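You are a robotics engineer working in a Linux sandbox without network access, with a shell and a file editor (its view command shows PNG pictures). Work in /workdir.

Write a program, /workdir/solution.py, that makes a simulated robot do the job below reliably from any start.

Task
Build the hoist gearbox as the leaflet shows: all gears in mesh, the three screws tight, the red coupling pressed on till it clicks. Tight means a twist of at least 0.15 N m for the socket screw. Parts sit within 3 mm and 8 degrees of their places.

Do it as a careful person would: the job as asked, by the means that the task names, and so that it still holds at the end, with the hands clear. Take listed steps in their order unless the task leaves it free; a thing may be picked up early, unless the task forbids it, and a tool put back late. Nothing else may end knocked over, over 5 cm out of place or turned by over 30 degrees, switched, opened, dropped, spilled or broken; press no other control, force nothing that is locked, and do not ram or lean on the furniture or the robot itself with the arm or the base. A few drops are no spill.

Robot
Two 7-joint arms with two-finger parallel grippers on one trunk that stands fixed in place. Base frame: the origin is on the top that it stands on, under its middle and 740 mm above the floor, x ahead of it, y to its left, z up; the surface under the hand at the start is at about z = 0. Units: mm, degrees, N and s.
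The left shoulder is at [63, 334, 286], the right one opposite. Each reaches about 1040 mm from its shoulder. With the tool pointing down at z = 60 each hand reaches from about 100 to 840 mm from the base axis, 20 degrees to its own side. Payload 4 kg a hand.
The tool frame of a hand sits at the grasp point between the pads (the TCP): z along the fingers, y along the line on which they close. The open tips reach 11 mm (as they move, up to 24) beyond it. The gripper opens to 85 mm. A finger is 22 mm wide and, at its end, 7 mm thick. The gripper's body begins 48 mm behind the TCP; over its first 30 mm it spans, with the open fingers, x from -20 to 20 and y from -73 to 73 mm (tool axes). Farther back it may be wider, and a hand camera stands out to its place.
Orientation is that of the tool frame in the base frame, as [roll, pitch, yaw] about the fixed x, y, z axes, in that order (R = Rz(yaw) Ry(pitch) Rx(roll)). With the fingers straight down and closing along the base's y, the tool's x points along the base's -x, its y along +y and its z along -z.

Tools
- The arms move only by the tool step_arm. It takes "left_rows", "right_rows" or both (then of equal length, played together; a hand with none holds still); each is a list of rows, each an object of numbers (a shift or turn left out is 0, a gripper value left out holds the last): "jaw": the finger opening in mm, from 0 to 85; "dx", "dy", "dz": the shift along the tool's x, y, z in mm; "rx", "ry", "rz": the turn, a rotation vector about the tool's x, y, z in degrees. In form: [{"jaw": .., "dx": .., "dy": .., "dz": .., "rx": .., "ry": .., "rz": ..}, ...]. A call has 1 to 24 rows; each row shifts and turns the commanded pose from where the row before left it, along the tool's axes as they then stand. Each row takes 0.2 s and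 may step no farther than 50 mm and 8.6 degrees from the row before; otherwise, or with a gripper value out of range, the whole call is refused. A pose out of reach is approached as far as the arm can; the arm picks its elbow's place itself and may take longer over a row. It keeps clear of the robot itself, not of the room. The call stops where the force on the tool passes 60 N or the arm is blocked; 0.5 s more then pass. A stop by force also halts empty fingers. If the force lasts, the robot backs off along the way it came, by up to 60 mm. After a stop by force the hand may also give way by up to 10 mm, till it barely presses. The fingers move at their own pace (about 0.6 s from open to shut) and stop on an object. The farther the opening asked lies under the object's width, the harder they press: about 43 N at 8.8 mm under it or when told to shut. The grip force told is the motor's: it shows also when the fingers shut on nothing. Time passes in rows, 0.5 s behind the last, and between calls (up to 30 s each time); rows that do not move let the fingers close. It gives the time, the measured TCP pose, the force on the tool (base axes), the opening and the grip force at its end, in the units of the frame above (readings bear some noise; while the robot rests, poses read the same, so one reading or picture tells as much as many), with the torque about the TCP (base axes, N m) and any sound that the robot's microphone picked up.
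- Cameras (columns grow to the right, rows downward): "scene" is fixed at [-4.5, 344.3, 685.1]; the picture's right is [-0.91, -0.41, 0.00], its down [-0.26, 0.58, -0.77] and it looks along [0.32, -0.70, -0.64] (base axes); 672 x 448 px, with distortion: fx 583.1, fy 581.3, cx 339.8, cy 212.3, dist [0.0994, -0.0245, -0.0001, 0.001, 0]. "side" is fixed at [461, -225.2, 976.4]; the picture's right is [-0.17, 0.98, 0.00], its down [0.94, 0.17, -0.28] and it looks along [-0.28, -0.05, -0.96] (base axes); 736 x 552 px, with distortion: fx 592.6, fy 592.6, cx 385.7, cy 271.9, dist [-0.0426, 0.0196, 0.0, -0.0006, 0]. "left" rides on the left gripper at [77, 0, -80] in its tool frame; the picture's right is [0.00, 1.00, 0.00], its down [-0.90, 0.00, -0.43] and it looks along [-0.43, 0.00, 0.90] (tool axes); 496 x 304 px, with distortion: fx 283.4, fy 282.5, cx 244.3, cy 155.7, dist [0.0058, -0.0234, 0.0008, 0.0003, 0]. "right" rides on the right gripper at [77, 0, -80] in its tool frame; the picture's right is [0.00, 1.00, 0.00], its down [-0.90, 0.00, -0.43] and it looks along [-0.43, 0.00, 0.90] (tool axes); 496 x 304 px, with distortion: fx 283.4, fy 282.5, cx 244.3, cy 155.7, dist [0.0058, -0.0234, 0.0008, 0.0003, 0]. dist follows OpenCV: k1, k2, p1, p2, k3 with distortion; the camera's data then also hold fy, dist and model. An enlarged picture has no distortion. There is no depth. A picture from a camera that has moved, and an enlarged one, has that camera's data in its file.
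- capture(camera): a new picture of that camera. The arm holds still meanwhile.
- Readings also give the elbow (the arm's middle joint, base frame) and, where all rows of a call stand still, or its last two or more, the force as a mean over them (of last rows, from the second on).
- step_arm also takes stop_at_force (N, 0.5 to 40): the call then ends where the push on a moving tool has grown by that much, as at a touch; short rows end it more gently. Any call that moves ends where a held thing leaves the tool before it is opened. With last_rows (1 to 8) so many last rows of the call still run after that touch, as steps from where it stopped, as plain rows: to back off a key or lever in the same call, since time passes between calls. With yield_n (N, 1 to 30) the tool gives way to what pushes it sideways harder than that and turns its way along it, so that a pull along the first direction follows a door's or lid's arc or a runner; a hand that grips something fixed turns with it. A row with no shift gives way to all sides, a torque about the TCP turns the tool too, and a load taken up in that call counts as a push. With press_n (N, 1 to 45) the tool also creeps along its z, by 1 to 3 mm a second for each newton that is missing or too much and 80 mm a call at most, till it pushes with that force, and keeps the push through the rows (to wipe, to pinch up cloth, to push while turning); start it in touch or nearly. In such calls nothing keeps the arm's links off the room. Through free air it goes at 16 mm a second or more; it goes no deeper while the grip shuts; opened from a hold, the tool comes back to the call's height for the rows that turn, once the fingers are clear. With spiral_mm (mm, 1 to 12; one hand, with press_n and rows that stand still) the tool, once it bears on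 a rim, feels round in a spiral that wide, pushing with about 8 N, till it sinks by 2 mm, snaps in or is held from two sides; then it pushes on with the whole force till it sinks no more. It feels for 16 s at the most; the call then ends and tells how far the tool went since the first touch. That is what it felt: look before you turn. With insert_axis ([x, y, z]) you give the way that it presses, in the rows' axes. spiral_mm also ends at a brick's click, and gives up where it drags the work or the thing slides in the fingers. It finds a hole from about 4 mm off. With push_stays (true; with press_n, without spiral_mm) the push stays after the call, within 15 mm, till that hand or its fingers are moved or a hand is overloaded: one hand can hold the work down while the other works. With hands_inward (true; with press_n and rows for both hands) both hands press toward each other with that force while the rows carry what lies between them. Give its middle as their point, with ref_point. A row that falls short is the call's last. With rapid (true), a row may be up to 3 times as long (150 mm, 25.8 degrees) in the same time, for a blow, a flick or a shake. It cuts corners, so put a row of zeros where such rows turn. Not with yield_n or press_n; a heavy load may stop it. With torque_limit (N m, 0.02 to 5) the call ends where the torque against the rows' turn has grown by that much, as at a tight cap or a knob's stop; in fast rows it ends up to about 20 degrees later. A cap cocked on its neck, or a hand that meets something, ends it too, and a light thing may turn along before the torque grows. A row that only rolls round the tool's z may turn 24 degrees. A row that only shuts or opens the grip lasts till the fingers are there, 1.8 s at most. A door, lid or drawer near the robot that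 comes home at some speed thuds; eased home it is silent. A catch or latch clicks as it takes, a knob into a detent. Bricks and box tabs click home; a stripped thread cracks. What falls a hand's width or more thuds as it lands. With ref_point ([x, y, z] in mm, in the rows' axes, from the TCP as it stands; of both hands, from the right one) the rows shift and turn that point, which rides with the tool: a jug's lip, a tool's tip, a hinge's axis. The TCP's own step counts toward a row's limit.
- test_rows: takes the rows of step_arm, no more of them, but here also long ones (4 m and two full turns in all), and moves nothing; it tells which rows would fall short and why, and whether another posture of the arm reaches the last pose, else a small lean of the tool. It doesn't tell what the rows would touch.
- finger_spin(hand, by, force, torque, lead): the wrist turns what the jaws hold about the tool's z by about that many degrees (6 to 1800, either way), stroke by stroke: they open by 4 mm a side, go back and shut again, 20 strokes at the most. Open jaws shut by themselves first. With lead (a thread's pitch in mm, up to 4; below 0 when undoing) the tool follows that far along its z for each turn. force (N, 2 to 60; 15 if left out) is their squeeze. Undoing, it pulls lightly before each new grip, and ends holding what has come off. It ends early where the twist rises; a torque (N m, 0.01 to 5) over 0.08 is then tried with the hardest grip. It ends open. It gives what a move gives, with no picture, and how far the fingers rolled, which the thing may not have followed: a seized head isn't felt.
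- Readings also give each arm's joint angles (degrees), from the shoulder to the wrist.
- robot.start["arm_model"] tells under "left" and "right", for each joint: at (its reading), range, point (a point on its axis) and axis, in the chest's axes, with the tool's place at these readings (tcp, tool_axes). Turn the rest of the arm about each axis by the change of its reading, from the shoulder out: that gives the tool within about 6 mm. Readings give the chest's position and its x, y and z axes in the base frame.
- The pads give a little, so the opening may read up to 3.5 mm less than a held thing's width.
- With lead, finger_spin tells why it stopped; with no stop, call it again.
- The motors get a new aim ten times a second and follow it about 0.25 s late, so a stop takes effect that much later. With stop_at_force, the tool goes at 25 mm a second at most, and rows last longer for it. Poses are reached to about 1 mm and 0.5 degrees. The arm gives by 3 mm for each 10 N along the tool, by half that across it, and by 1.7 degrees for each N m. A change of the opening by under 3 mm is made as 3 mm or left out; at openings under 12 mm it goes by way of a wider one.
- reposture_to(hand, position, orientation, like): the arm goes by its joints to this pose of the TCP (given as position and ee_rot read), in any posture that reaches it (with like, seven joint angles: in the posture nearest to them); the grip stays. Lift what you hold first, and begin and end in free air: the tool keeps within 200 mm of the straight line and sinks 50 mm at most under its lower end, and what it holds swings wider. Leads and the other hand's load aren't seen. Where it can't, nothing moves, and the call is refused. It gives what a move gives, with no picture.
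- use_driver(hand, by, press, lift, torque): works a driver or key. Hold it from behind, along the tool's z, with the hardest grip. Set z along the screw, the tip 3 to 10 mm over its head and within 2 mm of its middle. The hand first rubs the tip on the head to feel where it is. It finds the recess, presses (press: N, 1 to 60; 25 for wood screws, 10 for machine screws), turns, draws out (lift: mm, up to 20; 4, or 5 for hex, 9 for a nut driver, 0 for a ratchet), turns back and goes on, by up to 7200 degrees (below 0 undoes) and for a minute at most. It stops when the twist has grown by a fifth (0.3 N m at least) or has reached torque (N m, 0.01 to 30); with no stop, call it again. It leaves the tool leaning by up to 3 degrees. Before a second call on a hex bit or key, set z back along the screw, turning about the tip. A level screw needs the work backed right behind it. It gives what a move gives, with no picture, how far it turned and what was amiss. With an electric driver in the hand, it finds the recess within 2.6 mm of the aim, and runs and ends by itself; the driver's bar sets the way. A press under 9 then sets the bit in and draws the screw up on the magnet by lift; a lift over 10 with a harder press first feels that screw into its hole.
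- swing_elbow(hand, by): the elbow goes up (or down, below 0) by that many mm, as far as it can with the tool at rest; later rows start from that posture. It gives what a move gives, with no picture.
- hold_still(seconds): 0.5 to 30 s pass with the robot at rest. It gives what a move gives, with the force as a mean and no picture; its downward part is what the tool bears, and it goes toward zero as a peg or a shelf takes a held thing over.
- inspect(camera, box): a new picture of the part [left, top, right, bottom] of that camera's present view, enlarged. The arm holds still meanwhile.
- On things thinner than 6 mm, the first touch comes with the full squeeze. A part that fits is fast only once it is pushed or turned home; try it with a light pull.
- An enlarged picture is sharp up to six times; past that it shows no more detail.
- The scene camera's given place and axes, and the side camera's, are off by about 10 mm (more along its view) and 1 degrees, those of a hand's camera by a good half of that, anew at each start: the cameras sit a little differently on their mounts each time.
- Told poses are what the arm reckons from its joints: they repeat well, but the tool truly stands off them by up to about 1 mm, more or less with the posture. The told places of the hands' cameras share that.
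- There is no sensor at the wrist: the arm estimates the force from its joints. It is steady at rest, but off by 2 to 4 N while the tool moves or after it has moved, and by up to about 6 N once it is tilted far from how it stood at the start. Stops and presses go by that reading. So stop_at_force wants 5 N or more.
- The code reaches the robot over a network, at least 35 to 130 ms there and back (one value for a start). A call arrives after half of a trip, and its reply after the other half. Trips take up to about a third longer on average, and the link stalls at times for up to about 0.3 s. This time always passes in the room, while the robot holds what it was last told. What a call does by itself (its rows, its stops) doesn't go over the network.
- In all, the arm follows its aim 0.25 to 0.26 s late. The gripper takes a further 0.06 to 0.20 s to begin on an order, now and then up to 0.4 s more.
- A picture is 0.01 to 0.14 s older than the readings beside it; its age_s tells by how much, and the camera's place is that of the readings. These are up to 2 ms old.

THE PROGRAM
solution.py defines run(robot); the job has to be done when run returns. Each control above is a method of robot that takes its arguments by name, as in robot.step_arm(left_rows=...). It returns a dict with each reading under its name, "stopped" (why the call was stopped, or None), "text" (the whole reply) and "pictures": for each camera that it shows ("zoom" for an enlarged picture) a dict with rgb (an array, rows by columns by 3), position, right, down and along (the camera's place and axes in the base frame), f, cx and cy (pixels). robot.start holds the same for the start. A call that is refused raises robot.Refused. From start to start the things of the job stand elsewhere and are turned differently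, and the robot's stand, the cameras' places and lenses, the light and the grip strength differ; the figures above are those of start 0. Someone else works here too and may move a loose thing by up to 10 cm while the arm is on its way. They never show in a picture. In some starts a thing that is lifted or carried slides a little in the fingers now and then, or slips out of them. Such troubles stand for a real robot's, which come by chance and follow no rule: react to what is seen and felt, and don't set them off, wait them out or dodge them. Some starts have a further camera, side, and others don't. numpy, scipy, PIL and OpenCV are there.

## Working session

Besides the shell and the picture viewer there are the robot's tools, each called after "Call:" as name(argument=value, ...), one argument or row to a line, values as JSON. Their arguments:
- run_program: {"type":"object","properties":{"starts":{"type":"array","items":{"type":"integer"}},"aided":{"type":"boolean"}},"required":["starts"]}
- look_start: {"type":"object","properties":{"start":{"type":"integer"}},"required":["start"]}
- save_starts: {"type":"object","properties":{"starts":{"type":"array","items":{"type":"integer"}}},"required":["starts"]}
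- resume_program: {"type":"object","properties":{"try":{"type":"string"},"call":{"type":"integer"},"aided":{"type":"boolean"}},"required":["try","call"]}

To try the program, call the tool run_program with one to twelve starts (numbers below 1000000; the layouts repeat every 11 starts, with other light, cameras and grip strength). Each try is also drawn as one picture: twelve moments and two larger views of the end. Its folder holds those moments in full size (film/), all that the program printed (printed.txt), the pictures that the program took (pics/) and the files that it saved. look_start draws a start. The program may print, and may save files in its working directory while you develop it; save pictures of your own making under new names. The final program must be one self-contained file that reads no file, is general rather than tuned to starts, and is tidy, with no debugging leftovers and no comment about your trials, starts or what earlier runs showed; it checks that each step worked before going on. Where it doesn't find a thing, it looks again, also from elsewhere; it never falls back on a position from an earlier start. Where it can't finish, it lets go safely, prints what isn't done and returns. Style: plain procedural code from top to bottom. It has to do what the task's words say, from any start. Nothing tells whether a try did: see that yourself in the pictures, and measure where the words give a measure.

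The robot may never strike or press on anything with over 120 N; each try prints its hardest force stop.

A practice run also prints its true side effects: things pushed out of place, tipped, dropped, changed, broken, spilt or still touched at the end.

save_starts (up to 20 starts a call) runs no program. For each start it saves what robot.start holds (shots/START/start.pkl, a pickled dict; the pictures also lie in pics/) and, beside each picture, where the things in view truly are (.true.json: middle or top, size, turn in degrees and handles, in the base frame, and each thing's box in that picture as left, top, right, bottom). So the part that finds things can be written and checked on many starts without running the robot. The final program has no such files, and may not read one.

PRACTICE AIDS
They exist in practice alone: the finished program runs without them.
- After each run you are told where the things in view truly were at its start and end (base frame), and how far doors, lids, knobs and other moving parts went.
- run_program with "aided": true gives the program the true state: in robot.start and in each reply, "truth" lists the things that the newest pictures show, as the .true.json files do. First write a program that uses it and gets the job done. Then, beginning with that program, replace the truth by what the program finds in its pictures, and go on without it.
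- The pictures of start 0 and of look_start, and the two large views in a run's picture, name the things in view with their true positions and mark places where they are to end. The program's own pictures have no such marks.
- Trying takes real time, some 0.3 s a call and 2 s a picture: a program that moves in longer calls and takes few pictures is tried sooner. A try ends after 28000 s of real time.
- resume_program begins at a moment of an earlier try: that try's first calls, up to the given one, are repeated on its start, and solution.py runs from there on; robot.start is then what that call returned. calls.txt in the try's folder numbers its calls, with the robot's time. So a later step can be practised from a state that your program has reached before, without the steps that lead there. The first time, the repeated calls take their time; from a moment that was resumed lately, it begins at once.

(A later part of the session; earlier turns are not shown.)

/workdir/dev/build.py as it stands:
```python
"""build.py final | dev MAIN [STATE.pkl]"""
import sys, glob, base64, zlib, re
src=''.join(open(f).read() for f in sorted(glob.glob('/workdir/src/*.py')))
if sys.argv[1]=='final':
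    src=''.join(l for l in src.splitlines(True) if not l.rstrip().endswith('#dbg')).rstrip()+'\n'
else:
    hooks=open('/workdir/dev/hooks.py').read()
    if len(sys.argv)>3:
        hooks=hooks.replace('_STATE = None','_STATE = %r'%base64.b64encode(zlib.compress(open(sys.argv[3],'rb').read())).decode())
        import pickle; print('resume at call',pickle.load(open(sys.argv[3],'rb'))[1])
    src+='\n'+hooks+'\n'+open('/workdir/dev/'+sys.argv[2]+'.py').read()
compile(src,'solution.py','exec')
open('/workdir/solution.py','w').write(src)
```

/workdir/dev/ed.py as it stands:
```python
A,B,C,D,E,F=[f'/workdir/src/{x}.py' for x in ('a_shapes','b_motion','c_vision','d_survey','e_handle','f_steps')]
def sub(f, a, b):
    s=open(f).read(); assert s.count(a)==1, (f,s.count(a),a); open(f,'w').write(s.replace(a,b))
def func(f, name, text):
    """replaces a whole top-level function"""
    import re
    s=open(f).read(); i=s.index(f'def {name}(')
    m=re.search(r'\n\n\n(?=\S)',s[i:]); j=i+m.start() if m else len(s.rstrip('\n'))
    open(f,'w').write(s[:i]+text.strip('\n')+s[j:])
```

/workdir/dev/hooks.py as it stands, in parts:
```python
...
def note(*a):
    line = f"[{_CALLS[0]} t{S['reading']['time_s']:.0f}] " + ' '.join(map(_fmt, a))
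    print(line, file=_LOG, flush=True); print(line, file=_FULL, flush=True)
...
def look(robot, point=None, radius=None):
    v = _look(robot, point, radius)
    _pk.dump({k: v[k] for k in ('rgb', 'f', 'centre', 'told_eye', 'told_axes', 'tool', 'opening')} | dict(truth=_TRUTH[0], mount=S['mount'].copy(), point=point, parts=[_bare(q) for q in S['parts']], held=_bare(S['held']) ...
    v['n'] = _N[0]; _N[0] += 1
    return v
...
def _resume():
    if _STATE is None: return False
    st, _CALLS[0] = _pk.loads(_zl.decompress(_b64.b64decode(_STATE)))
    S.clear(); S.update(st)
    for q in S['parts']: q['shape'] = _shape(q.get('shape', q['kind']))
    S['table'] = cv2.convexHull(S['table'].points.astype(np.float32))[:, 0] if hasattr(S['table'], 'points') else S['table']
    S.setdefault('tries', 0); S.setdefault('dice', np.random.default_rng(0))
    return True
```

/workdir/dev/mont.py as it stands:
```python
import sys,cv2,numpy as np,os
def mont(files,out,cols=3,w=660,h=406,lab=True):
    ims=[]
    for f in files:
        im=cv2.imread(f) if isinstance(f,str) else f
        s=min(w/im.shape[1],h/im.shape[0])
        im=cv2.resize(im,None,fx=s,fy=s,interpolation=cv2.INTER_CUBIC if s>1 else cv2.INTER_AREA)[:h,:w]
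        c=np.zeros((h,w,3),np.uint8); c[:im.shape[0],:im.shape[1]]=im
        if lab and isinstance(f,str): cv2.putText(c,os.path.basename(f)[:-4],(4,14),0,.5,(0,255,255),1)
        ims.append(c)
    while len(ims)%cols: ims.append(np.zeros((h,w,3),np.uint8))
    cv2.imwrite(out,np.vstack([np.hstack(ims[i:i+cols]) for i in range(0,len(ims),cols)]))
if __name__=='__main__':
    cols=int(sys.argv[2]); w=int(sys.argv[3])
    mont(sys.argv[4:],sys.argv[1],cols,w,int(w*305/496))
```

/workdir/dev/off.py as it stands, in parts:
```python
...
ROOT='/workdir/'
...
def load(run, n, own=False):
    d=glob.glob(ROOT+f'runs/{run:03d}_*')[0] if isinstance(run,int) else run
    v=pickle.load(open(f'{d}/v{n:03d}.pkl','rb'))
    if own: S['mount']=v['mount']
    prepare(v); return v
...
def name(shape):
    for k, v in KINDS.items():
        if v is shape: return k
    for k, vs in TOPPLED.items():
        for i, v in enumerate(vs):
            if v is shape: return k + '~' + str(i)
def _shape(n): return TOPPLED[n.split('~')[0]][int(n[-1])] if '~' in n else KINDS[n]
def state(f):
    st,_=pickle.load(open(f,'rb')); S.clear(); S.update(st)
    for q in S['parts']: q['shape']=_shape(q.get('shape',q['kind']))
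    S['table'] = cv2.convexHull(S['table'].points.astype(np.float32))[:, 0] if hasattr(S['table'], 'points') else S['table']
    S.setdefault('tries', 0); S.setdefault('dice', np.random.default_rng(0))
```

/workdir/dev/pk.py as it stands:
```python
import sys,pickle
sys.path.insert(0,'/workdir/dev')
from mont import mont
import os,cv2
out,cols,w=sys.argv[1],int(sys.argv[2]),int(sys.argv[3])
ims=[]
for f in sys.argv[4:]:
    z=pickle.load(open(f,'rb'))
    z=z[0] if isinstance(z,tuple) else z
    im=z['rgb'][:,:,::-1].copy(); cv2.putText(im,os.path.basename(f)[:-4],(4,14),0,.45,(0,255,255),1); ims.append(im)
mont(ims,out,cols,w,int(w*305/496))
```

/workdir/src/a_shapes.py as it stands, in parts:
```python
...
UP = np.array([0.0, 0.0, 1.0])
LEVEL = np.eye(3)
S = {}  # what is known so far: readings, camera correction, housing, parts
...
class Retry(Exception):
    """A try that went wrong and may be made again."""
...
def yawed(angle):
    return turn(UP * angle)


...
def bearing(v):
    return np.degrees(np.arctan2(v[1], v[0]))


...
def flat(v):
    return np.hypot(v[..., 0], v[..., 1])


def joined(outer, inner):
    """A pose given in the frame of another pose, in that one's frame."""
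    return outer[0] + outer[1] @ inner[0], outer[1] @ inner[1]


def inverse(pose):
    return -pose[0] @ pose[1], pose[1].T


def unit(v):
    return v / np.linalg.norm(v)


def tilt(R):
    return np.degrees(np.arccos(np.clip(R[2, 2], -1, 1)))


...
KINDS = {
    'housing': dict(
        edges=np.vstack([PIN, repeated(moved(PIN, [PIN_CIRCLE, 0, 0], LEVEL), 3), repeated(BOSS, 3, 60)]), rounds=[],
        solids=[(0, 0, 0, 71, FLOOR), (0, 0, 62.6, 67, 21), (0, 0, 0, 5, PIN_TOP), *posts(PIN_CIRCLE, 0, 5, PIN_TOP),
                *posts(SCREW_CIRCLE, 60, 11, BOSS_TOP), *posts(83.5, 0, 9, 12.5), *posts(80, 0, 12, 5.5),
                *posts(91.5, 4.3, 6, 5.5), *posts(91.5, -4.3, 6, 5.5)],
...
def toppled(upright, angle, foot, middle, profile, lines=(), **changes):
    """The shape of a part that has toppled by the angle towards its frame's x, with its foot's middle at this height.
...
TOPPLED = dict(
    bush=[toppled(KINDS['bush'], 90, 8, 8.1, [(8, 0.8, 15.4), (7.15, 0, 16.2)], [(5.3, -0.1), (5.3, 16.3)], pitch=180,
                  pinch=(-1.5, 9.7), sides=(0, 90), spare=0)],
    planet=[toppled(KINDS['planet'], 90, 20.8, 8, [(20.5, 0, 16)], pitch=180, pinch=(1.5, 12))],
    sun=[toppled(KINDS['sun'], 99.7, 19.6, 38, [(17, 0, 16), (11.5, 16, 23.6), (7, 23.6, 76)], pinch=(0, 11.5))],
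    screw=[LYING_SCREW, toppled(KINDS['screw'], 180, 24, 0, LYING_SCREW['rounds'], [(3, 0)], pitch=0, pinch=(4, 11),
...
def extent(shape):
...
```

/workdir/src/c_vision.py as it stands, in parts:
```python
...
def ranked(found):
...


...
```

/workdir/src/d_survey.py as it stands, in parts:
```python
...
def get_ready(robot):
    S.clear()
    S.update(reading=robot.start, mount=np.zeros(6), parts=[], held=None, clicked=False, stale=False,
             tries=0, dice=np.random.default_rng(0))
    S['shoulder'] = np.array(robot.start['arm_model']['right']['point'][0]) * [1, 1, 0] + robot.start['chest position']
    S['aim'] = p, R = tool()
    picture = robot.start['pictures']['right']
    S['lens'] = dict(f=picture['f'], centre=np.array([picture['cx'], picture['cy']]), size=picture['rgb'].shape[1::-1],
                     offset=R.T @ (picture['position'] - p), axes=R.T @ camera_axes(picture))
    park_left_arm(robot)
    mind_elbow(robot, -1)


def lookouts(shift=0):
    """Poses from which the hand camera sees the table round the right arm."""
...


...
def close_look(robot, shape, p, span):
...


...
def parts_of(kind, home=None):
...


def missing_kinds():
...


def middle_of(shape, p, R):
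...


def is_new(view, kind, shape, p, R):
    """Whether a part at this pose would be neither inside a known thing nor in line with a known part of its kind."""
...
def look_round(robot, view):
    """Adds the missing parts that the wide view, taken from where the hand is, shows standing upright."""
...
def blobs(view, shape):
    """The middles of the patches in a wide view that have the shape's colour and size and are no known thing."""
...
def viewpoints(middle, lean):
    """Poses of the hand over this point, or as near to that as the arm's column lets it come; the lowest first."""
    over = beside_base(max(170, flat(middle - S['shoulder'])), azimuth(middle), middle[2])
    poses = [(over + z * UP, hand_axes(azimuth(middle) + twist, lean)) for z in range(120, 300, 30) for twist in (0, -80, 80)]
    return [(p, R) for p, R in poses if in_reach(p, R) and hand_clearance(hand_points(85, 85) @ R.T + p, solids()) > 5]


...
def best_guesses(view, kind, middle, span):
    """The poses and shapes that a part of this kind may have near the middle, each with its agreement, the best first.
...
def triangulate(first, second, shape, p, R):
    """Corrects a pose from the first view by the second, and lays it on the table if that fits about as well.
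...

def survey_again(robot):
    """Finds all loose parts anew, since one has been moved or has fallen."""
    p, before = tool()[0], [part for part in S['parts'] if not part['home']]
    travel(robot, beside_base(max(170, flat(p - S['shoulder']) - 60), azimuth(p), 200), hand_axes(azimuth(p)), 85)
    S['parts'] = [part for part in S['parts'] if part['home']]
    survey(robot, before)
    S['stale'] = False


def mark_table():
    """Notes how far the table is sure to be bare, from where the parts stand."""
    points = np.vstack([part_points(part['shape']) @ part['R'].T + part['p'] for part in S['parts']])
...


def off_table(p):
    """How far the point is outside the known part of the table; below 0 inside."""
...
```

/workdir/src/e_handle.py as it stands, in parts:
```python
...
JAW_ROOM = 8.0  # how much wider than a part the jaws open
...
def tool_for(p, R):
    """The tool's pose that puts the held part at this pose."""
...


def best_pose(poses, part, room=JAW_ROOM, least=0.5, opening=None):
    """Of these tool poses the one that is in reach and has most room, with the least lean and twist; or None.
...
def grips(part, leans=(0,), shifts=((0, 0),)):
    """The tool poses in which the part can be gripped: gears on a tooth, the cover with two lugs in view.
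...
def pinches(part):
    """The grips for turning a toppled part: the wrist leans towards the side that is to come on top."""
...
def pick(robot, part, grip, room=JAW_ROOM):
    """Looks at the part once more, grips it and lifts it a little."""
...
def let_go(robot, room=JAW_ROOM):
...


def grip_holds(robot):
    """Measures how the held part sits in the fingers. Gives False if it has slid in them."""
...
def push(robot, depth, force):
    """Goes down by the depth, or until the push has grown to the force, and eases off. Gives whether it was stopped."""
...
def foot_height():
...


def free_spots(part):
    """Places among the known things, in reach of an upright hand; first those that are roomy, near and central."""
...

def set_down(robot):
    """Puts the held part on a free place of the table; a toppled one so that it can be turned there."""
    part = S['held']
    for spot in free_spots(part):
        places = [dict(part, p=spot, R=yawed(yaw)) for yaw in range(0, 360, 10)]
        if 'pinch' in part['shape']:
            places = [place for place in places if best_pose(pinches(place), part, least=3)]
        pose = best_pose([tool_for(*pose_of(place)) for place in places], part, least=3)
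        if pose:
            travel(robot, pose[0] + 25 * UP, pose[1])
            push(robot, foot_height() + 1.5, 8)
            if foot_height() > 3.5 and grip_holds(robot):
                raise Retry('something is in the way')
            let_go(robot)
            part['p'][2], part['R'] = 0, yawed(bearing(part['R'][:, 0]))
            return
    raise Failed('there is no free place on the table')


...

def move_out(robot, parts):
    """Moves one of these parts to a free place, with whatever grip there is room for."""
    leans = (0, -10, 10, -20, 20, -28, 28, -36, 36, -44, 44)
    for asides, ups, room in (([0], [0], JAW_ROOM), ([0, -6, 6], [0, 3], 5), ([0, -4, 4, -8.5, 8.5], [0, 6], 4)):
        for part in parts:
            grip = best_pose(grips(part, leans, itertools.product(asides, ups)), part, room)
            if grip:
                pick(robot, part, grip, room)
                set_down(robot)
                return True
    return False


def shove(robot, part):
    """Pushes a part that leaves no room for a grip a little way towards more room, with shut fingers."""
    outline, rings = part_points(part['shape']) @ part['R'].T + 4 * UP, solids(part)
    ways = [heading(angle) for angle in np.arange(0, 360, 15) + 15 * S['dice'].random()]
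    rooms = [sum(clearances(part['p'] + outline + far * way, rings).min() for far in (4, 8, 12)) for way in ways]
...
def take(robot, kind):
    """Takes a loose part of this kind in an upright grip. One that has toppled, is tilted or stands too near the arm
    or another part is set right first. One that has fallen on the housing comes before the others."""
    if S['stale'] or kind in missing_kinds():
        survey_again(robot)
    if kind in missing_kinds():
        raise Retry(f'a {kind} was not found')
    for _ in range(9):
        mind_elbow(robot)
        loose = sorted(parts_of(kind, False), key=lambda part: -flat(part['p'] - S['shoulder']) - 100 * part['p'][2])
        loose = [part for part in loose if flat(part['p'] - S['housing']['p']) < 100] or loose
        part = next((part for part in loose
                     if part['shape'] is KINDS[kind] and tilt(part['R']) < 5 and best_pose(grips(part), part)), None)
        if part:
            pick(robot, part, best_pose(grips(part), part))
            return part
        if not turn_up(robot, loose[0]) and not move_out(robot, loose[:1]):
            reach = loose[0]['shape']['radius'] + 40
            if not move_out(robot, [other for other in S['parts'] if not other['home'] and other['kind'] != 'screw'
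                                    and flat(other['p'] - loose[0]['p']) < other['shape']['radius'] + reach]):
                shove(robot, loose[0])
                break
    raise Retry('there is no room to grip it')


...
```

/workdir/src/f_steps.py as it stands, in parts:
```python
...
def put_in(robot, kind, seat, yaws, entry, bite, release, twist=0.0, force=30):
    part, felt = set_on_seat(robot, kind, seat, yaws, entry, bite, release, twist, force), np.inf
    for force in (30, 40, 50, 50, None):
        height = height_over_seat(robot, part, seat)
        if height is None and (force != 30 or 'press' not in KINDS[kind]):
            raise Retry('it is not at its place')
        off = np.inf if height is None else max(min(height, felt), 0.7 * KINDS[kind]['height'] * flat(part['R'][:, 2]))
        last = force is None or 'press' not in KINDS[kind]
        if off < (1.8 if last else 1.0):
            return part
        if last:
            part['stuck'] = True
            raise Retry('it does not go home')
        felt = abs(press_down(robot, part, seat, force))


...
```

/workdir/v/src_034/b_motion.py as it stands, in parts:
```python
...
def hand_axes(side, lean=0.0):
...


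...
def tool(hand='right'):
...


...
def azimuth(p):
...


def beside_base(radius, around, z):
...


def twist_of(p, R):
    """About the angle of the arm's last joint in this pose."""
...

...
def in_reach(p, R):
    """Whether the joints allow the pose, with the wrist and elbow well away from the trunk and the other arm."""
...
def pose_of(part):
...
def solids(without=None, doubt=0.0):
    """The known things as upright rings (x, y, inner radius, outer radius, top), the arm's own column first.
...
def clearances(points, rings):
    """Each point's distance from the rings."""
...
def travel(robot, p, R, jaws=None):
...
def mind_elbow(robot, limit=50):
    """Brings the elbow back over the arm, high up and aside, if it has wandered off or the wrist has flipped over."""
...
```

```bash
cd /workdir/dev; cat > y9.py <<'EOF'
from off import *
state(ROOT+'runs/037_start8/state_drop369.6.pkl')
v=pickle.load(open(ROOT+'runs/037_start8/v118.pkl','rb'))
S['parts']=v['parts']
for q in S['parts']: q['shape']=_shape(q['shape']) if False else (TOPPLED['bush'][0] if '~' in q['shape'] else KINDS[q['shape']])
part=S['parts'][-1]; print(name(part['shape']),part['p'],tilt(part['R']))
leans = (0, -10, 10, -20, 20, -28, 28, -36, 36, -44, 44)
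g=best_pose(grips(part, leans), part)
print(joined(inverse(pose_of(part)),g))
part['in hand']=joined(inverse(g),pose_of(part)); S['held']=part
for spot in free_spots(part)[:8]:
    places = [dict(part, p=spot, R=yawed(yaw)) for yaw in range(0, 360, 10)]
    pl=[place for place in places if best_pose(pinches(place), part, least=3)]
    print(spot,len(pl),[ (round(twist_of(*tool_for(*pose_of(q)))),in_reach(*tool_for(*pose_of(q)))) for q in pl][:9])
EOF
python3 y9.py
```

```text
bush~0 [ 283.54 -129.37   15.99] 5.067847799984099
(array([-0.  ,  2.63, 28.49]), array([[-0.  , -1.  , -0.  ],
       [-0.98,  0.  , -0.17],
       [ 0.17, -0.  , -0.98]]))
[ 358.52 -147.23    0.  ] 0 []
[ 346.93 -143.83    0.  ] 0 []
[ 415.04 -376.83    0.  ] 0 []
[ 393.34 -160.31    0.  ] 0 []
[ 386.21 -163.94    0.  ] 0 []
[ 265.41 -505.45    0.  ] 4 [(21, np.False_), (31, np.False_), (-160, np.False_), (-150, np.False_)]
[ 348.54 -131.86    0.  ] 0 []
[ 307.8  -203.89    0.  ] 0 []
```

```bash
cd /workdir/dev; cat > y9.py <<'EOF'
from off import *
for st in (0,2,4,5,6,7,8,10):
  state(ROOT+f'runs/037_start{st}/state_survey.pkl')
  part=dict(kind='bush',shape=TOPPLED['bush'][0],p=np.array([280,-120,16.]),R=LEVEL,home=False)
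  spots = np.array([beside_base(radius, around, 0) for radius in range(180, 420, 12) for around in np.arange(-90, 110, 3)])
  spots = spots[[off_table(spot) < 0 for spot in spots]]
  rings = solids(part); rings[:, 2], rings[:, 4] = 0, 300
  room = clearances(spots, rings) - part['shape']['radius']
  spots=spots[room>8]; t=time.time()
  ok=[s for s in spots if any(best_pose(pinches(dict(part,p=s,R=yawed(y))),part,least=3) for y in range(0,180,10))]
  print(st,len(spots),len(ok),sorted(round(flat(s-S['shoulder'])) for s in ok),round(time.time()-t,1))
EOF
python3 y9.py
```

```text
0 207 66 [180, 180, 180, 180, 180, 180, 180, 180, 180, 180, 180, 180, 180, 180, 180, 192, 192, 192, 192, 192, 192, 192, 192, 192, 192, 192, 192, 192, 192, 192, 192, 192, 192, 204, 204, 204, 204, 204, 204, 204, 204, 204, 204, 204, 204, 204, 204, 204, 204, 216, 216, 216, 216, 216, 216, 216, 216, 216, 216, 216, 216, 228, 228, 228, 228, 396] 3.0
2 272 68 [180, 180, 180, 180, 180, 180, 180, 180, 180, 180, 180, 180, 180, 180, 192, 192, 192, 192, 192, 192, 192, 192, 192, 192, 192, 204, 204, 204, 204, 204, 204, 204, 204, 204, 204, 204, 204, 204, 216, 216, 216, 216, 216, 216, 216, 216, 216, 216, 216, 216, 228, 228, 228, 228, 228, 228, 228, 240, 240, 252, 276, 276, 276, 288, 288, 300, 312, 408] 3.8
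4 238 44 [180, 180, 192, 192, 192, 192, 204, 204, 204, 204, 216, 216, 216, 216, 228, 228, 228, 228, 228, 240, 240, 240, 240, 240, 252, 252, 252, 252, 264, 264, 264, 264, 264, 264, 276, 276, 276, 276, 276, 288, 288, 288, 300, 312] 3.5
5 316 114 [180, 180, 180, 180, 180, 180, 180, 180, 180, 180, 180, 180, 180, 180, 180, 192, 192, 192, 192, 192, 192, 192, 192, 192, 192, 192, 192, 192, 192, 192, 192, 192, 192, 204, 204, 204, 204, 204, 204, 204, 204, 204, 204, 204, 204, 204, 204, 204, 204, 204, 204, 216, 216, 216, 216, 216, 216, 216, 216, 216, 216, 216, 216, 216, 216, 216, 228, 228, 228, 228, 228, 228, 228, 228, 228, 228, 228, 240, 240, 240, 240, 240, 240, 240, 240, 240, 240, 240, 252, 252, 252, 252, 252, 252, 264, 264, 264, 276, 276, 276, 276, 288, 288, 288, 288, 300, 300, 312, 312, 324, 324, 396, 408, 408] 4.0
6 324 114 [180, 180, 180, 180, 180, 180, 180, 180, 180, 180, 180, 180, 180, 180, 180, 180, 180, 180, 180, 180, 180, 180, 180, 192, 192, 192, 192, 192, 192, 192, 192, 192, 192, 192, 192, 192, 192, 192, 192, 192, 192, 192, 192, 204, 204, 204, 204, 204, 204, 204, 204, 204, 204, 204, 204, 204, 204, 204, 204, 204, 204, 204, 204, 204, 216, 216, 216, 216, 216, 216, 216, 216, 216, 216, 216, 216, 216, 216, 216, 216, 216, 216, 216, 228, 228, 228, 228, 228, 228, 228, 228, 228, 240, 240, 240, 240, 240, 252, 252, 252, 264, 264, 264, 264, 264, 276, 276, 276, 288, 288, 300, 300, 324, 408] 4.2
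7 218 67 [180, 180, 180, 180, 180, 180, 180, 180, 180, 180, 180, 180, 180, 180, 180, 180, 180, 192, 192, 192, 192, 192, 192, 192, 192, 192, 192, 192, 192, 192, 192, 192, 192, 204, 204, 204, 204, 204, 204, 204, 204, 216, 216, 216, 216, 216, 228, 240, 252, 252, 264, 264, 264, 264, 276, 276, 276, 276, 276, 288, 288, 288, 300, 300, 312, 408, 408] 3.0
8 231 53 [180, 180, 180, 180, 180, 180, 180, 180, 180, 180, 180, 180, 180, 180, 180, 180, 180, 180, 192, 192, 192, 192, 192, 192, 192, 192, 192, 192, 204, 204, 204, 204, 204, 204, 204, 204, 216, 216, 216, 216, 216, 240, 240, 252, 252, 264, 264, 264, 264, 276, 276, 288, 300] 3.3
10 162 19 [180, 180, 180, 180, 180, 180, 180, 192, 192, 204, 204, 204, 204, 216, 216, 216, 252, 276, 408] 2.4
```

```bash
cd /workdir && grep -E "identify sun|measured sun" runs/037_start4/log.txt | sed 's/np.float64//g' | cut -c1-190 | head -12; grep -E "#(84[89]|85[01]|90[3-6]) " runs/037_start4/full.txt | cut -c1-230; python3 dev/pk.py v/m.png 3 500 runs/037_start4/v099.pkl runs/037_start4/v100.pkl runs/037_start4/v114.pkl runs/037_start4/v143.pkl runs/037_start4/v144.pkl runs/037_start0/v152.pkl
```

```text
[375 t626] identify sun 97 [ 139.07 -583.23   10.  ] [('sun~0', (0.42), 31), ('sun~0', (0.38), 26), ('sun~0', (0.38), 16), ('sun~0', (0.36), 13)]
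[377 t638] measured sun~0 98 -0.76 [ 119.37 -582.42  -21.2 ] -179.94 12.41
[380 t647] identify sun 99 [254.94 -90.11  28.  ] [('sun~0', (0.53), 33), ('sun~0', (0.52), 2), ('sun~0', (0.5), 11), ('sun~0', (0.49), 30)]
[382 t680] measured sun~0 100 0.49 [ 318.21 -103.51   33.16] -158.51 9.59
[406 t727] identify sun 111 [ 205.98 -585.33   10.  ] [('sun~0', (0.35), 26), ('sun~0', (0.35), 11), ('sun~0', (0.35), 3), ('sun~0', (0.34), 15)]
[408 t740] measured sun~0 112 0.09 [ 187.71 -589.15    4.77] 177.37 2.27
[411 t750] identify sun 113 [254.94 -90.11  28.  ] [('sun~0', (0.56), 32), ('sun~0', (0.49), 32), ('sun~0', (0.48), 12), ('sun~0', (0.48), 3)]
[413 t783] measured sun~0 114 0.48 [ 315.76 -104.55   30.51] -159.41 3.13
[446 t848] identify sun 131 [ 138.48 -582.59   10.  ] [('sun~0', (0.39), 23), ('sun~0', (0.37), 4), ('sun~0', (0.37), 11), ('sun~0', (0.36), 14)]
[448 t860] measured sun~0 132 -0.89 [ 127.15 -582.04  -22.99] 172.14 21.85
[451 t869] identify sun 133 [254.94 -90.11  28.  ] [('sun~0', (0.52), 32), ('sun~0', (0.5), 14), ('sun~0', (0.49), 32), ('sun', (0.47), 46)]
[453 t902] measured sun~0 134 0.33 [ 298.98 -111.97   15.28] 15.98 14.45
   #849 [294.1, -562.5, 298.7] [180.0, -11.7, -44.8] F[-0.6, 0.7, -0.2] T[-0.15, -0.03, -0.05] o85.3 g0.0 j[-55, -4, -9, 113, -1, 59, 1]  
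   #850 [293.4, -563.6, 299.7] [180.0, -11.6, -44.8] F[-0.4, 1.1, -0.3] T[-0.17, -0.06, -0.02] o85.3 g0.1 j[-52, -4, -6, 113, -1, 59, 1] reposture 
   #851 [49.4, 21.5, 236.8] [179.9, -11.7, 91.7] F[0.3, 1.2, 0.2] T[-0.14, 0.02, 0.07] o85.3 g0.0 j[32, 10, -67, 117, 14, 48, -14]  right hand out of reach, approached as far as the arm can: row 22 (row 22: the arm would meet the 
   #903 [293.1, -562.5, 300.3] [179.9, -11.8, -44.8] F[-1.0, 0.5, 0.6] T[-0.16, -0.12, 0.1] o85.3 g0.0 j[-50, -4, -5, 113, 0, 59, 1]  
   #904 [294.8, -563.2, 300.1] [179.9, -11.8, -44.8] F[-0.8, 0.9, 1.2] T[-0.2, -0.07, 0.08] o85.3 g0.0 j[-50, -4, -5, 113, 0, 59, 1] reposture 
   #905 [47.3, 1.6, 241.4] [179.8, -12.0, 92.3] F[-2.1, 0.4, 1.0] T[-0.15, -0.37, 0.0] o85.3 g0.1 j[24, 4, -69, 120, 5, 47, -4]  right hand out of reach, approached as far as the arm can: row 21 (row 21: the arm would meet the rob
   #906 [411.7, -439.4, 243.3] [-179.8, -12.1, -13.2] F[0.8, 0.2, -0.1] T[-0.11, 0.02, 0.13] o85.3 g0.0 j[-31, 5, -13, 116, 0, 48, 5]  
```

View /workdir/v/m.png

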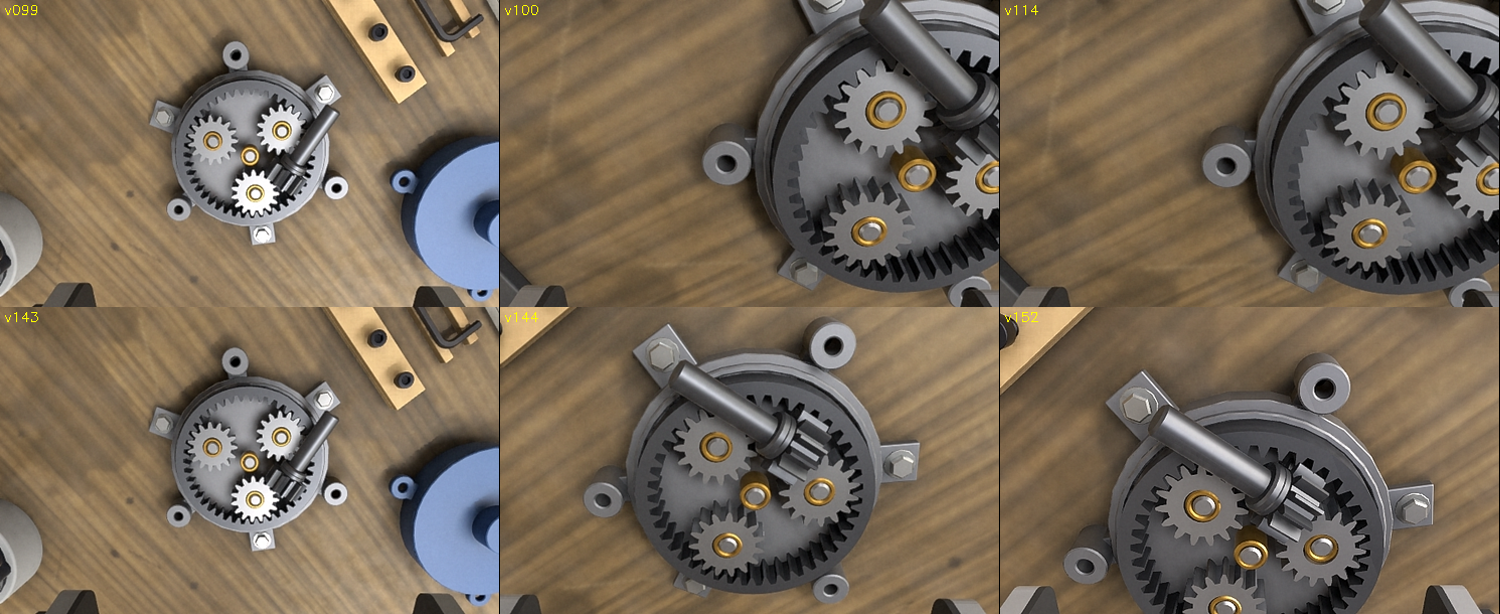

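```bash
cd /workdir && awk '/CHECKPOINT planet2/,/CHECKPOINT planet3/' runs/037_start0/log.txt | cut -c1-150; awk '/CHECKPOINT planet2/,/CHECKPOINT planet3/' runs/037_start5/log.txt | tail -7| cut -c1-150; grep -h -E "pressed planet|seated planet" runs/037_start7/log.txt | cut -c1-120
```

```text
[410 t744] CHECKPOINT planet2 call 410
[413 t749] examine planet 125 0.99 [ 134.28 -263.85   -0.12] 1.68 True
[416 t753] grip planet lean 36.00 twist 1.93 off [-0.31  0.02  0.15] [-0.14  0.02  0.14] 41.60
[420 t766] push 8 True [ 329.73 -425.5     0.1 ] [-1.1, 1.1, 3.6]
[425 t774] examine planet 126 0.99 [ 330.17 -425.99   -0.36] -70.17 True
[428 t778] grip planet lean 0.00 twist 3.43 off [ 0.21  0.26 -0.2 ] [ 0.21  0.26 -0.5 ] 41.60
[431 t784] in hand planet 127 1.00 [-0.28  0.14  0.05] [ 0.03  0.04 -0.08]
[436 t793] over [-0.15 -0.11 -0.41] [-0.05 -0.22 -0.03]
[437 t794] push 8 False [ 237.63 -119.18   26.49] [-0.2, 2.1, -1.0]
[440 t797] seated planet 128 0.97 [ 0.05 -0.04  3.98] [ -0.1    0.05 -15.36]
[443 t803] push 30 True [ 238.5 -119.7   58.5] [-0.3, 2.4, 1.9]
[443 t803] pressed planet 2.64
[445 t804] seated planet 129 0.99 [ 0.45 -0.26  0.64] [ -0.21   0.11 -15.31]
[445 t804] CHECKPOINT planet3 call 445
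[512 t876] examine planet 163 1.00 [ 407.31 -195.19   -0.13] -80.58 True
[515 t880] grip planet lean 0.00 twist 24.24 off [-0.43 -0.57  0.64] [-0.36 -0.5   0.34] 41.70
[518 t884] in hand planet 164 1.00 [-0.2   0.25 -0.02] [ 0.04 -0.05  0.01]
[522 t890] over [-0.05  0.3  -0.01] [ 0.2  -0.03  0.02]
[523 t892] push 8 False [ 238.03 -119.89   26.99] [-0.2, -0.8, -1.7]
[526 t895] seated planet 165 1.00 [-0.33  0.35  0.88] [  0.03   0.01 -86.97]
[526 t895] CHECKPOINT planet3 call 526
[373 t584] seated planet 117 0.99 [-0.22  0.21 11.06] [ -0.24   0.17 -14.96]
[377 t591] pressed planet 10.84
[379 t592] seated planet 118 0.96 [ 0.    1.07 10.03] [  0.05  -0.08 -14.84]
[383 t599] pressed planet 9.94
[385 t600] seated planet 119 0.94 [-0.    1.08  9.37] [ -0.02  -0.04 -14.96]
[389 t607] pressed planet 0.24
[391 t608] seated planet 120 0.96 [-0.03  0.99 -0.35] [  0.04  -0.15 -14.68]
[421 t658] seated planet 124 0.93 [ 0.17 -0.12  0.98] [ 0.05  0.25 81.16]
[448 t700] seated planet 128 0.99 [ 0.24 -0.3  12.14] [ 0.01 -0.07 33.16]
[451 t706] pressed planet 0.54
[453 t707] seated planet 129 1.00 [ 0.31 -0.16 -0.42] [-0.03  0.03 33.25]
```

```bash
cd /workdir && cat runs/03[4-7]_*/log.txt | grep -E "pressed " | awk '{k=$4; v[k]=v[k]" "$5} END{for(k in v) print k, v[k]}'
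```

```text
bush  0.50
sun  1.40 0.70 0.60 0.90 1.00 0.60 0.90 0.80 0.50
coupling  0.27 0.17 0.27 0.17 0.47 0.07 0.07 0.27 0.27 0.07 0.27 0.17 0.27 0.37 0.47 0.17
planet  11.14 9.84 0.34 0.44 0.54 0.44 9.94 0.34 0.44 -0.16 0.24 10.04 0.24 9.44 0.54 10.34 0.14 0.64 0.54 0.24 0.14 0.34 0.24 0.24 0.24 0.04 0.44 0.34 0.24 0.24 0.64 -0.06 0.14 0.14 9.94 0.54 0.44 10.14 0.24 0.44 2.64 0.44 10.74 0.34 0.54 10.04 0.34 0.44 0.24 0.44 0.74 0.34 0.24 10.84 9.94 0.24 0.54
```

```bash
cd /workdir && cat > /tmp/e3.py <<'EOF'
import sys; sys.path.insert(0,'/workdir/dev')
from ed import *
sub(F,"yaws, entry, bite, release, twist, force), np.inf\n","yaws, entry, bite, release, twist, force), None\n")
sub(F,"""        off = np.inf if height is None else max(min(height, felt), 0.7 * KINDS[kind]['height'] * flat(part['R'][:, 2]))
""","""        slant = 0.7 * KINDS[kind]['height'] * flat(part['R'][:, 2])
        off = np.inf if height is None else max(height if felt is None else felt - 0.5, slant)
""")
func(E,'free_spots','''
def free_spots(part, nearest=270):
    """Places among the known things, no nearer to the arm's base than given; first the roomy, near and central ones."""
    spots = np.array([beside_base(radius, around, 0)
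                      for radius in range(nearest, 380, 8) for around in np.arange(-90, 110, 1.5)])
    spots = spots[[off_table(spot) < 0 for spot in spots]]
    rings = solids(part)
    rings[:, 2], rings[:, 4] = 0, 300
    room = clearances(spots, rings) - part['shape']['radius']
    way = flat(spots - part['p']) + 2 * flat(spots[:, :2] - S['table'].mean(0))
    way += 250 * S['tries'] * np.sin(spots @ S['dice'].normal(0, 0.03, 3))
    return spots[np.argsort(0.02 * way - np.minimum(room, 30))[:len(spots) // 4:5]]


def turning_places(part):
    """Poses on the table at which the hand can turn this part, if it has toppled."""
    places = (dict(part, p=spot, R=yawed(yaw)) for spot in free_spots(part, 180) for yaw in range(0, 360, 10))
    roomy = (pose_of(place) for place in places if 'pinch' in part['shape'] and best_pose(pinches(place), part, least=3))
    return list(itertools.islice(roomy, 200))
''')
func(E,'set_down','''
def set_down(robot):
    """Puts the held part on a free place of the table; a toppled one, if it can, so that it can be turned there."""
    part = S['held']
    choices = [[place] for place in turning_places(part)]
    choices += [[(spot, yawed(yaw)) for yaw in range(0, 360, 10)] for spot in [*free_spots(part), *free_spots(part, 180)]]
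    for places in choices:
        pose = best_pose([tool_for(*place) for place in places], part, least=3)
        if pose:
            travel(robot, pose[0] + 25 * UP, pose[1])
            push(robot, foot_height() + 1.5, 8)
            if foot_height() > 3.5 and grip_holds(robot):
                raise Retry('something is in the way')
            let_go(robot)
            part['p'][2], part['R'] = 0, yawed(bearing(part['R'][:, 0]))
            return
    raise Retry('there is no free place on the table')
''')
func(E,'move_out','''
def move_out(robot, parts):
    """Moves one of these parts to a free place, with whatever grip there is room for.
    For a toppled part those grips come first in which it can be brought to a place for turning it."""
    leans = (0, -10, 10, -20, 20, -28, 28, -36, 36, -44, 44)
    for asides, ups, room in (([0], [0], JAW_ROOM), ([0, -6, 6], [0, 3], 5), ([0, -4, 4, -8.5, 8.5], [0, 6], 4)):
        for part in parts:
            poses = list(grips(part, leans, itertools.product(asides, ups)))
            moves = [joined(place, inverse(pose_of(part))) for place in turning_places(part)[::4]]
            handy = [pose for pose in poses if sum(in_reach(*joined(move, pose)) for move in moves) > len(moves) / 3]
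            grip = best_pose(handy, part, room) or best_pose(poses, part, room)
            if grip:
                pick(robot, part, grip, room)
                set_down(robot)
                return True
    return False
''')
sub(E,"""            moves = [joined(place, inverse(pose_of(part))) for place in turning_places(part)[::4]]
            handy = [pose for pose in poses if sum(in_reach(*joined(move, pose)) for move in moves) > len(moves) / 3]
""","""            shifts = [joined(place, inverse(pose_of(part))) for place in turning_places(part)[::7]]
            handy = [pose for pose in poses if sum(in_reach(*joined(shift, pose)) for shift in shifts) > len(shifts) / 4]
""")
func(D,'identify','''
def guesses_from_above(robot, kind, middle, span):
    """Goes over the middle and looks for a part that may lie anyhow within span. Gives the view and the best guesses."""
    poses = [pose for pose in viewpoints(middle, 10) if pose[0][2] > middle[2] + 110 + 1.3 * span]
    if not poses:
        return None, []
    mind_elbow(robot)
    travel(robot, *poses[0], 85)
    view = look(robot, middle, max(extent(KINDS[kind]), 0.6 * KINDS[kind]['height']) + span)
    guesses = best_guesses(view, kind, middle, span)
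    note('identify', kind, view['n'], middle, [(name(g[3]), round(float(g[0]), 2), round(tilt(g[2]))) for g in guesses[:4]])  #dbg
    return view, guesses if guesses and guesses[0][0] > 0.35 else []


def identify(robot, kind, middle):
    """Measures a part near the middle from two sides. Gives how well the views bear it out, and the part; or None."""
    first, guesses = guesses_from_above(robot, kind, middle, 22)
    if not guesses:
        return None
    _, p, R, shape = guesses[0]
    middle = middle_of(shape, p, R)
    shunned = unit(middle - first['eye']) + 0.5 * R[:, 2] * [1, 1, 0]
    travel(robot, *min(viewpoints(middle, 0) or [S['aim']], key=lambda pose: pose[0][2] / 1000
                       + unit(middle - pose[0] - pose[1] @ S['lens']['offset']) @ shunned), 85)
    second = close_look(robot, shape, p, 12)
    share, p, R, shape = ranked(triangulate(first, second, guess[3], *guess[1:3]) for guess in guesses)[0]
    note('measured', name(shape), second['n'], share, p, bearing(R[:, 0]), tilt(R))  #dbg
    part = dict(kind=kind, shape=shape, p=p, R=R if tilt(R) > 5 else yawed(bearing(R[:, 0])), home=False)
    return (share, part) if share > shape['proof'] and is_new(second, kind, shape, p, R) else None
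''')
func(D,'survey','''
def suspects(robot, kind, views, shifted, lost):
    """Places where a missing part may be, those near the point where one was lost first.
    On other things it shows no patch of its own, so that point and the housing are searched by its outline."""
    places = [(middle_of(part['shape'], *pose_of(part)), 0) for part in shifted if part['kind'] == kind]
    patches = [(middle, 0) for view in views for middle in blobs(view, KINDS[kind])]
    if lost is not None:
        over_housing = S['housing']['p'] + (50 if parts_of('cover', True) else 28) * UP
        patches += [(over_housing, 85)] + [(lost * [1, 1, 0] + 28 * UP, 60)] * bool(flat(lost - over_housing) > 50)
    centre = tool()[0] if lost is None else lost
    for middle, span in places + sorted(patches, key=lambda item: flat(item[0] - centre) + 5 * max(0, off_table(item[0]))
                                        + 30 * bool(item[1])):
        if kind in missing_kinds() and span:
            for _, p, R, shape in guesses_from_above(robot, kind, middle, span)[1][:5]:
                yield middle_of(shape, p, R)
        elif kind in missing_kinds():
            yield middle


def search_for(robot, kind, places, tried):
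    """Adds the missing parts of this kind that lie at the places; a doubtful find only if there is no better one."""
    doubtful = []
    for middle in places:
        if kind in missing_kinds() and all(other != kind or flat(middle - p) > 15 for other, p in tried):
            tried.append((kind, middle))
            with contextlib.suppress(Retry):
                found = identify(robot, kind, middle)
                if found and found[0] > 0.6:
                    S['parts'].append(found[1])
                elif found:
                    doubtful.append(found)
    if doubtful and kind in missing_kinds():
        S['parts'].append(ranked(doubtful)[0][1])


def survey(robot, before=None, lost=None):
    """Looks round until all parts are found. Those that are not as they were before, if that is given, or that don't
    stand upright on the table, are identified one by one."""
    views, tried = [], []
    for poses in ([S['aim'], *lookouts()[::-1]], lookouts(-18 + 6 * (S['tries'] % 5))):
        known = len(S['parts'])
        for p, R in poses:
            if missing_kinds():
                mind_elbow(robot)
                travel(robot, p, R, 85)
                views.append(look(robot))
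                look_round(robot, views[-1])
        if before is None:
            mark_table()
        shifted = [part for part in S['parts'][known:] if before is not None and not any(
            old['shape'] is part['shape'] and np.linalg.norm(old['p'] - part['p']) < 2.5 for old in before)]
        S['parts'] = [part for part in S['parts'] if not any(part is other for other in shifted)]
        for kind in missing_kinds():
            search_for(robot, kind, suspects(robot, kind, views, shifted, lost), tried)
''')
func(D,'survey_again','''
def survey_again(robot):
    """Finds all loose parts anew, since one has been moved or has fallen."""
    p, before = tool()[0], [part for part in S['parts'] if not part['home']]
    if not missing_kinds():
        S['lost'] = p
    travel(robot, beside_base(max(170, flat(p - S['shoulder']) - 60), azimuth(p), 200), hand_axes(azimuth(p)), 85)
    S['parts'] = [part for part in S['parts'] if part['home']]
    survey(robot, before, S['lost'])
    S['stale'] = False
''')
sub(D,"""             tries=0, dice=np.random.default_rng(0))
""","""             tries=0, dice=np.random.default_rng(0))
""")
sub(D,"""    S['aim'] = p, R = tool()
""","""    S['aim'] = p, R = tool()
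    S['lost'] = p
""")
EOF
python3 /tmp/e3.py; sed -i "s/S.setdefault('tries', 0); S.setdefault('dice'/S.setdefault('lost', S['aim'][0]); S.setdefault('tries', 0); S.setdefault('dice'/" dev/hooks.py dev/off.py
cd dev; cat > y9.py <<'EOF'
from off import *
for st in (0,2,8,10):
  state(ROOT+f'runs/037_start{st}/state_survey.pkl')
  for sh in (TOPPLED['bush'][0],TOPPLED['sun'][0],TOPPLED['coupling'][1],KINDS['bush']):
    part=dict(kind='bush',shape=sh,p=np.array([280,-120,16.]),R=LEVEL,home=False)
    t=time.time(); pl=turning_places(part)
    poses=list(grips(part,(0, -10, 10, -20, 20, -28, 28, -36, 36, -44, 44)))
    shifts = [joined(place, inverse(pose_of(part))) for place in pl[::7]]
    handy = [pose for pose in poses if sum(in_reach(*joined(shift, pose)) for shift in shifts) > len(shifts) / 4]
    print(st,name(sh),len(free_spots(part)),len(free_spots(part,180)),len(pl),len(poses),len(handy),sorted({round(tilt(-h[1])) for h in handy}),round(time.time()-t,1))
EOF
python3 y9.py
```

```text
0 bush~0 49 93 182 44 21 [10, 20, 28, 36, 44] 3.4
0 sun~0 49 93 106 22 8 [20, 28, 36, 44] 2.9
0 coupling~1 49 93 200 396 253 [10, 20, 28, 36, 44] 1.7
0 bush 49 93 0 396 0 [] 0.1
2 bush~0 50 103 140 44 24 [10, 20, 28, 36, 44] 3.7
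2 sun~0 50 103 77 22 14 [20, 28, 36, 44] 3.2
2 coupling~1 50 103 200 396 255 [10, 20, 28, 36, 44] 1.3
2 bush 50 103 0 396 0 [] 0.1
8 bush~0 49 99 136 44 24 [10, 20, 28, 36, 44] 3.6
8 sun~0 49 99 42 22 18 [0, 10, 20, 28, 36, 44] 3.6
8 coupling~1 49 99 200 396 228 [10, 20, 28, 36, 44] 1.2
8 bush 49 99 0 396 0 [] 0.1
10 bush~0 46 86 50 44 16 [20, 28, 36, 44] 3.1
10 sun~0 46 86 25 22 6 [36, 44] 2.7
10 coupling~1 46 86 200 396 229 [10, 20, 28, 36, 44] 2.3
10 bush 46 86 0 396 0 [] 0.1
```

```bash
cd /workdir && python3 - <<'EOF'
import sys; sys.path.insert(0,'/workdir/dev')
from ed import *
sub(D,"""    poses = [(over + z * UP, hand_axes(azimuth(middle) + twist, lean)) for z in range(120, 300, 30) for twist in (0, -80, 80)]
""","""    poses = [(over + z * UP, hand_axes(azimuth(middle) + twist, lean))
             for z in range(120, 330, 30) for twist in np.roll((0, -80, 80, -40, 40), S['tries'])]
""")
EOF
python3 dev/build.py dev t_all runs/037_start4/state_drop561.9.pkl
```

```text
resume at call 337
```

Call:
resume_program(
  try="037_start4",
  call=337,
)

```text
start 4: the program ran to its end; ended at 2551 s after 624 calls; force stops 0; side effects: none; picture: runs/038_start4/film.png
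truly, at the start (base frame, mm): bronze bush middle [182.0, -167.0, 8.0], turned -115.0 degrees; bronze bush middle [158.0, -299.0, 8.0], turned -71.0 degrees; bronze bush middle [252.0, -332.0, 8.0], turned -69.0 degrees; bronze bush middle [259.0, -395.0, 8.0], turned -102.0 degrees; planet gear middle [83.0, -121.0, 8.0], turned -54.0 degrees; planet gear middle [212.0, -243.0, 8.0], turned -83.0 degrees; planet gear middle [204.0, -389.0, 8.0], turned -62.0 degrees; sun gear shaft middle [207.0, -499.0, 38.0], turned -78.0 degrees; ring gear middle [386.0, -459.0, 9.0], turned -94.0 degrees; gearbox cover middle [384.0, -280.0, 27.0], turned -30.0 degrees; socket screw middle [395.0, -35.0, 22.0], turned -90.0 degrees; socket screw middle [395.0, -75.0, 22.0], turned -90.0 degrees; socket screw middle [395.0, -115.0, 22.0], turned -90.0 degrees; drive coupling middle [150.0, -469.0, 15.0], turned -119.0 degrees; leaflet middle [584.0, -215.0, 133.0], turned -90.0 degrees; hex key middle [455.0, -75.0, 13.0], turned -90.0 degrees
truly, at the end (base frame, mm): bronze bush middle [289.0, -90.0, 24.0], turned -55.0 degrees; bronze bush middle [238.0, -119.0, 24.0], turned -41.0 degrees; bronze bush middle [238.0, -61.0, 24.0], turned 11.0 degrees; bronze bush middle [255.0, -90.0, 24.0], turned -16.0 degrees; planet gear middle [289.0, -89.0, 24.0], turned -88.0 degrees; planet gear middle [238.0, -60.0, 24.0], turned -63.0 degrees; planet gear middle [238.0, -119.0, 24.0], turned 9.0 degrees; sun gear shaft middle [255.0, -90.0, 54.0], turned -11.0 degrees; ring gear middle [255.0, -90.0, 25.0], turned -14.0 degrees; gearbox cover middle [244.0, -90.0, 43.0], turned -90.0 degrees; socket screw middle [297.0, -18.0, 28.0], turned -84.0 degrees; socket screw middle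 [172.0, -90.0, 28.0], turned 10.0 degrees; socket screw middle [297.0, -162.0, 28.0], turned 160.0 degrees; drive coupling middle [255.0, -89.0, 90.0], turned 0.0 degrees; leaflet middle [584.0, -215.0, 133.0], turned -90.0 degrees; hex key middle [455.0, -75.0, 13.0], turned -90.0 degrees
The gearbox is built.
2411 767
```

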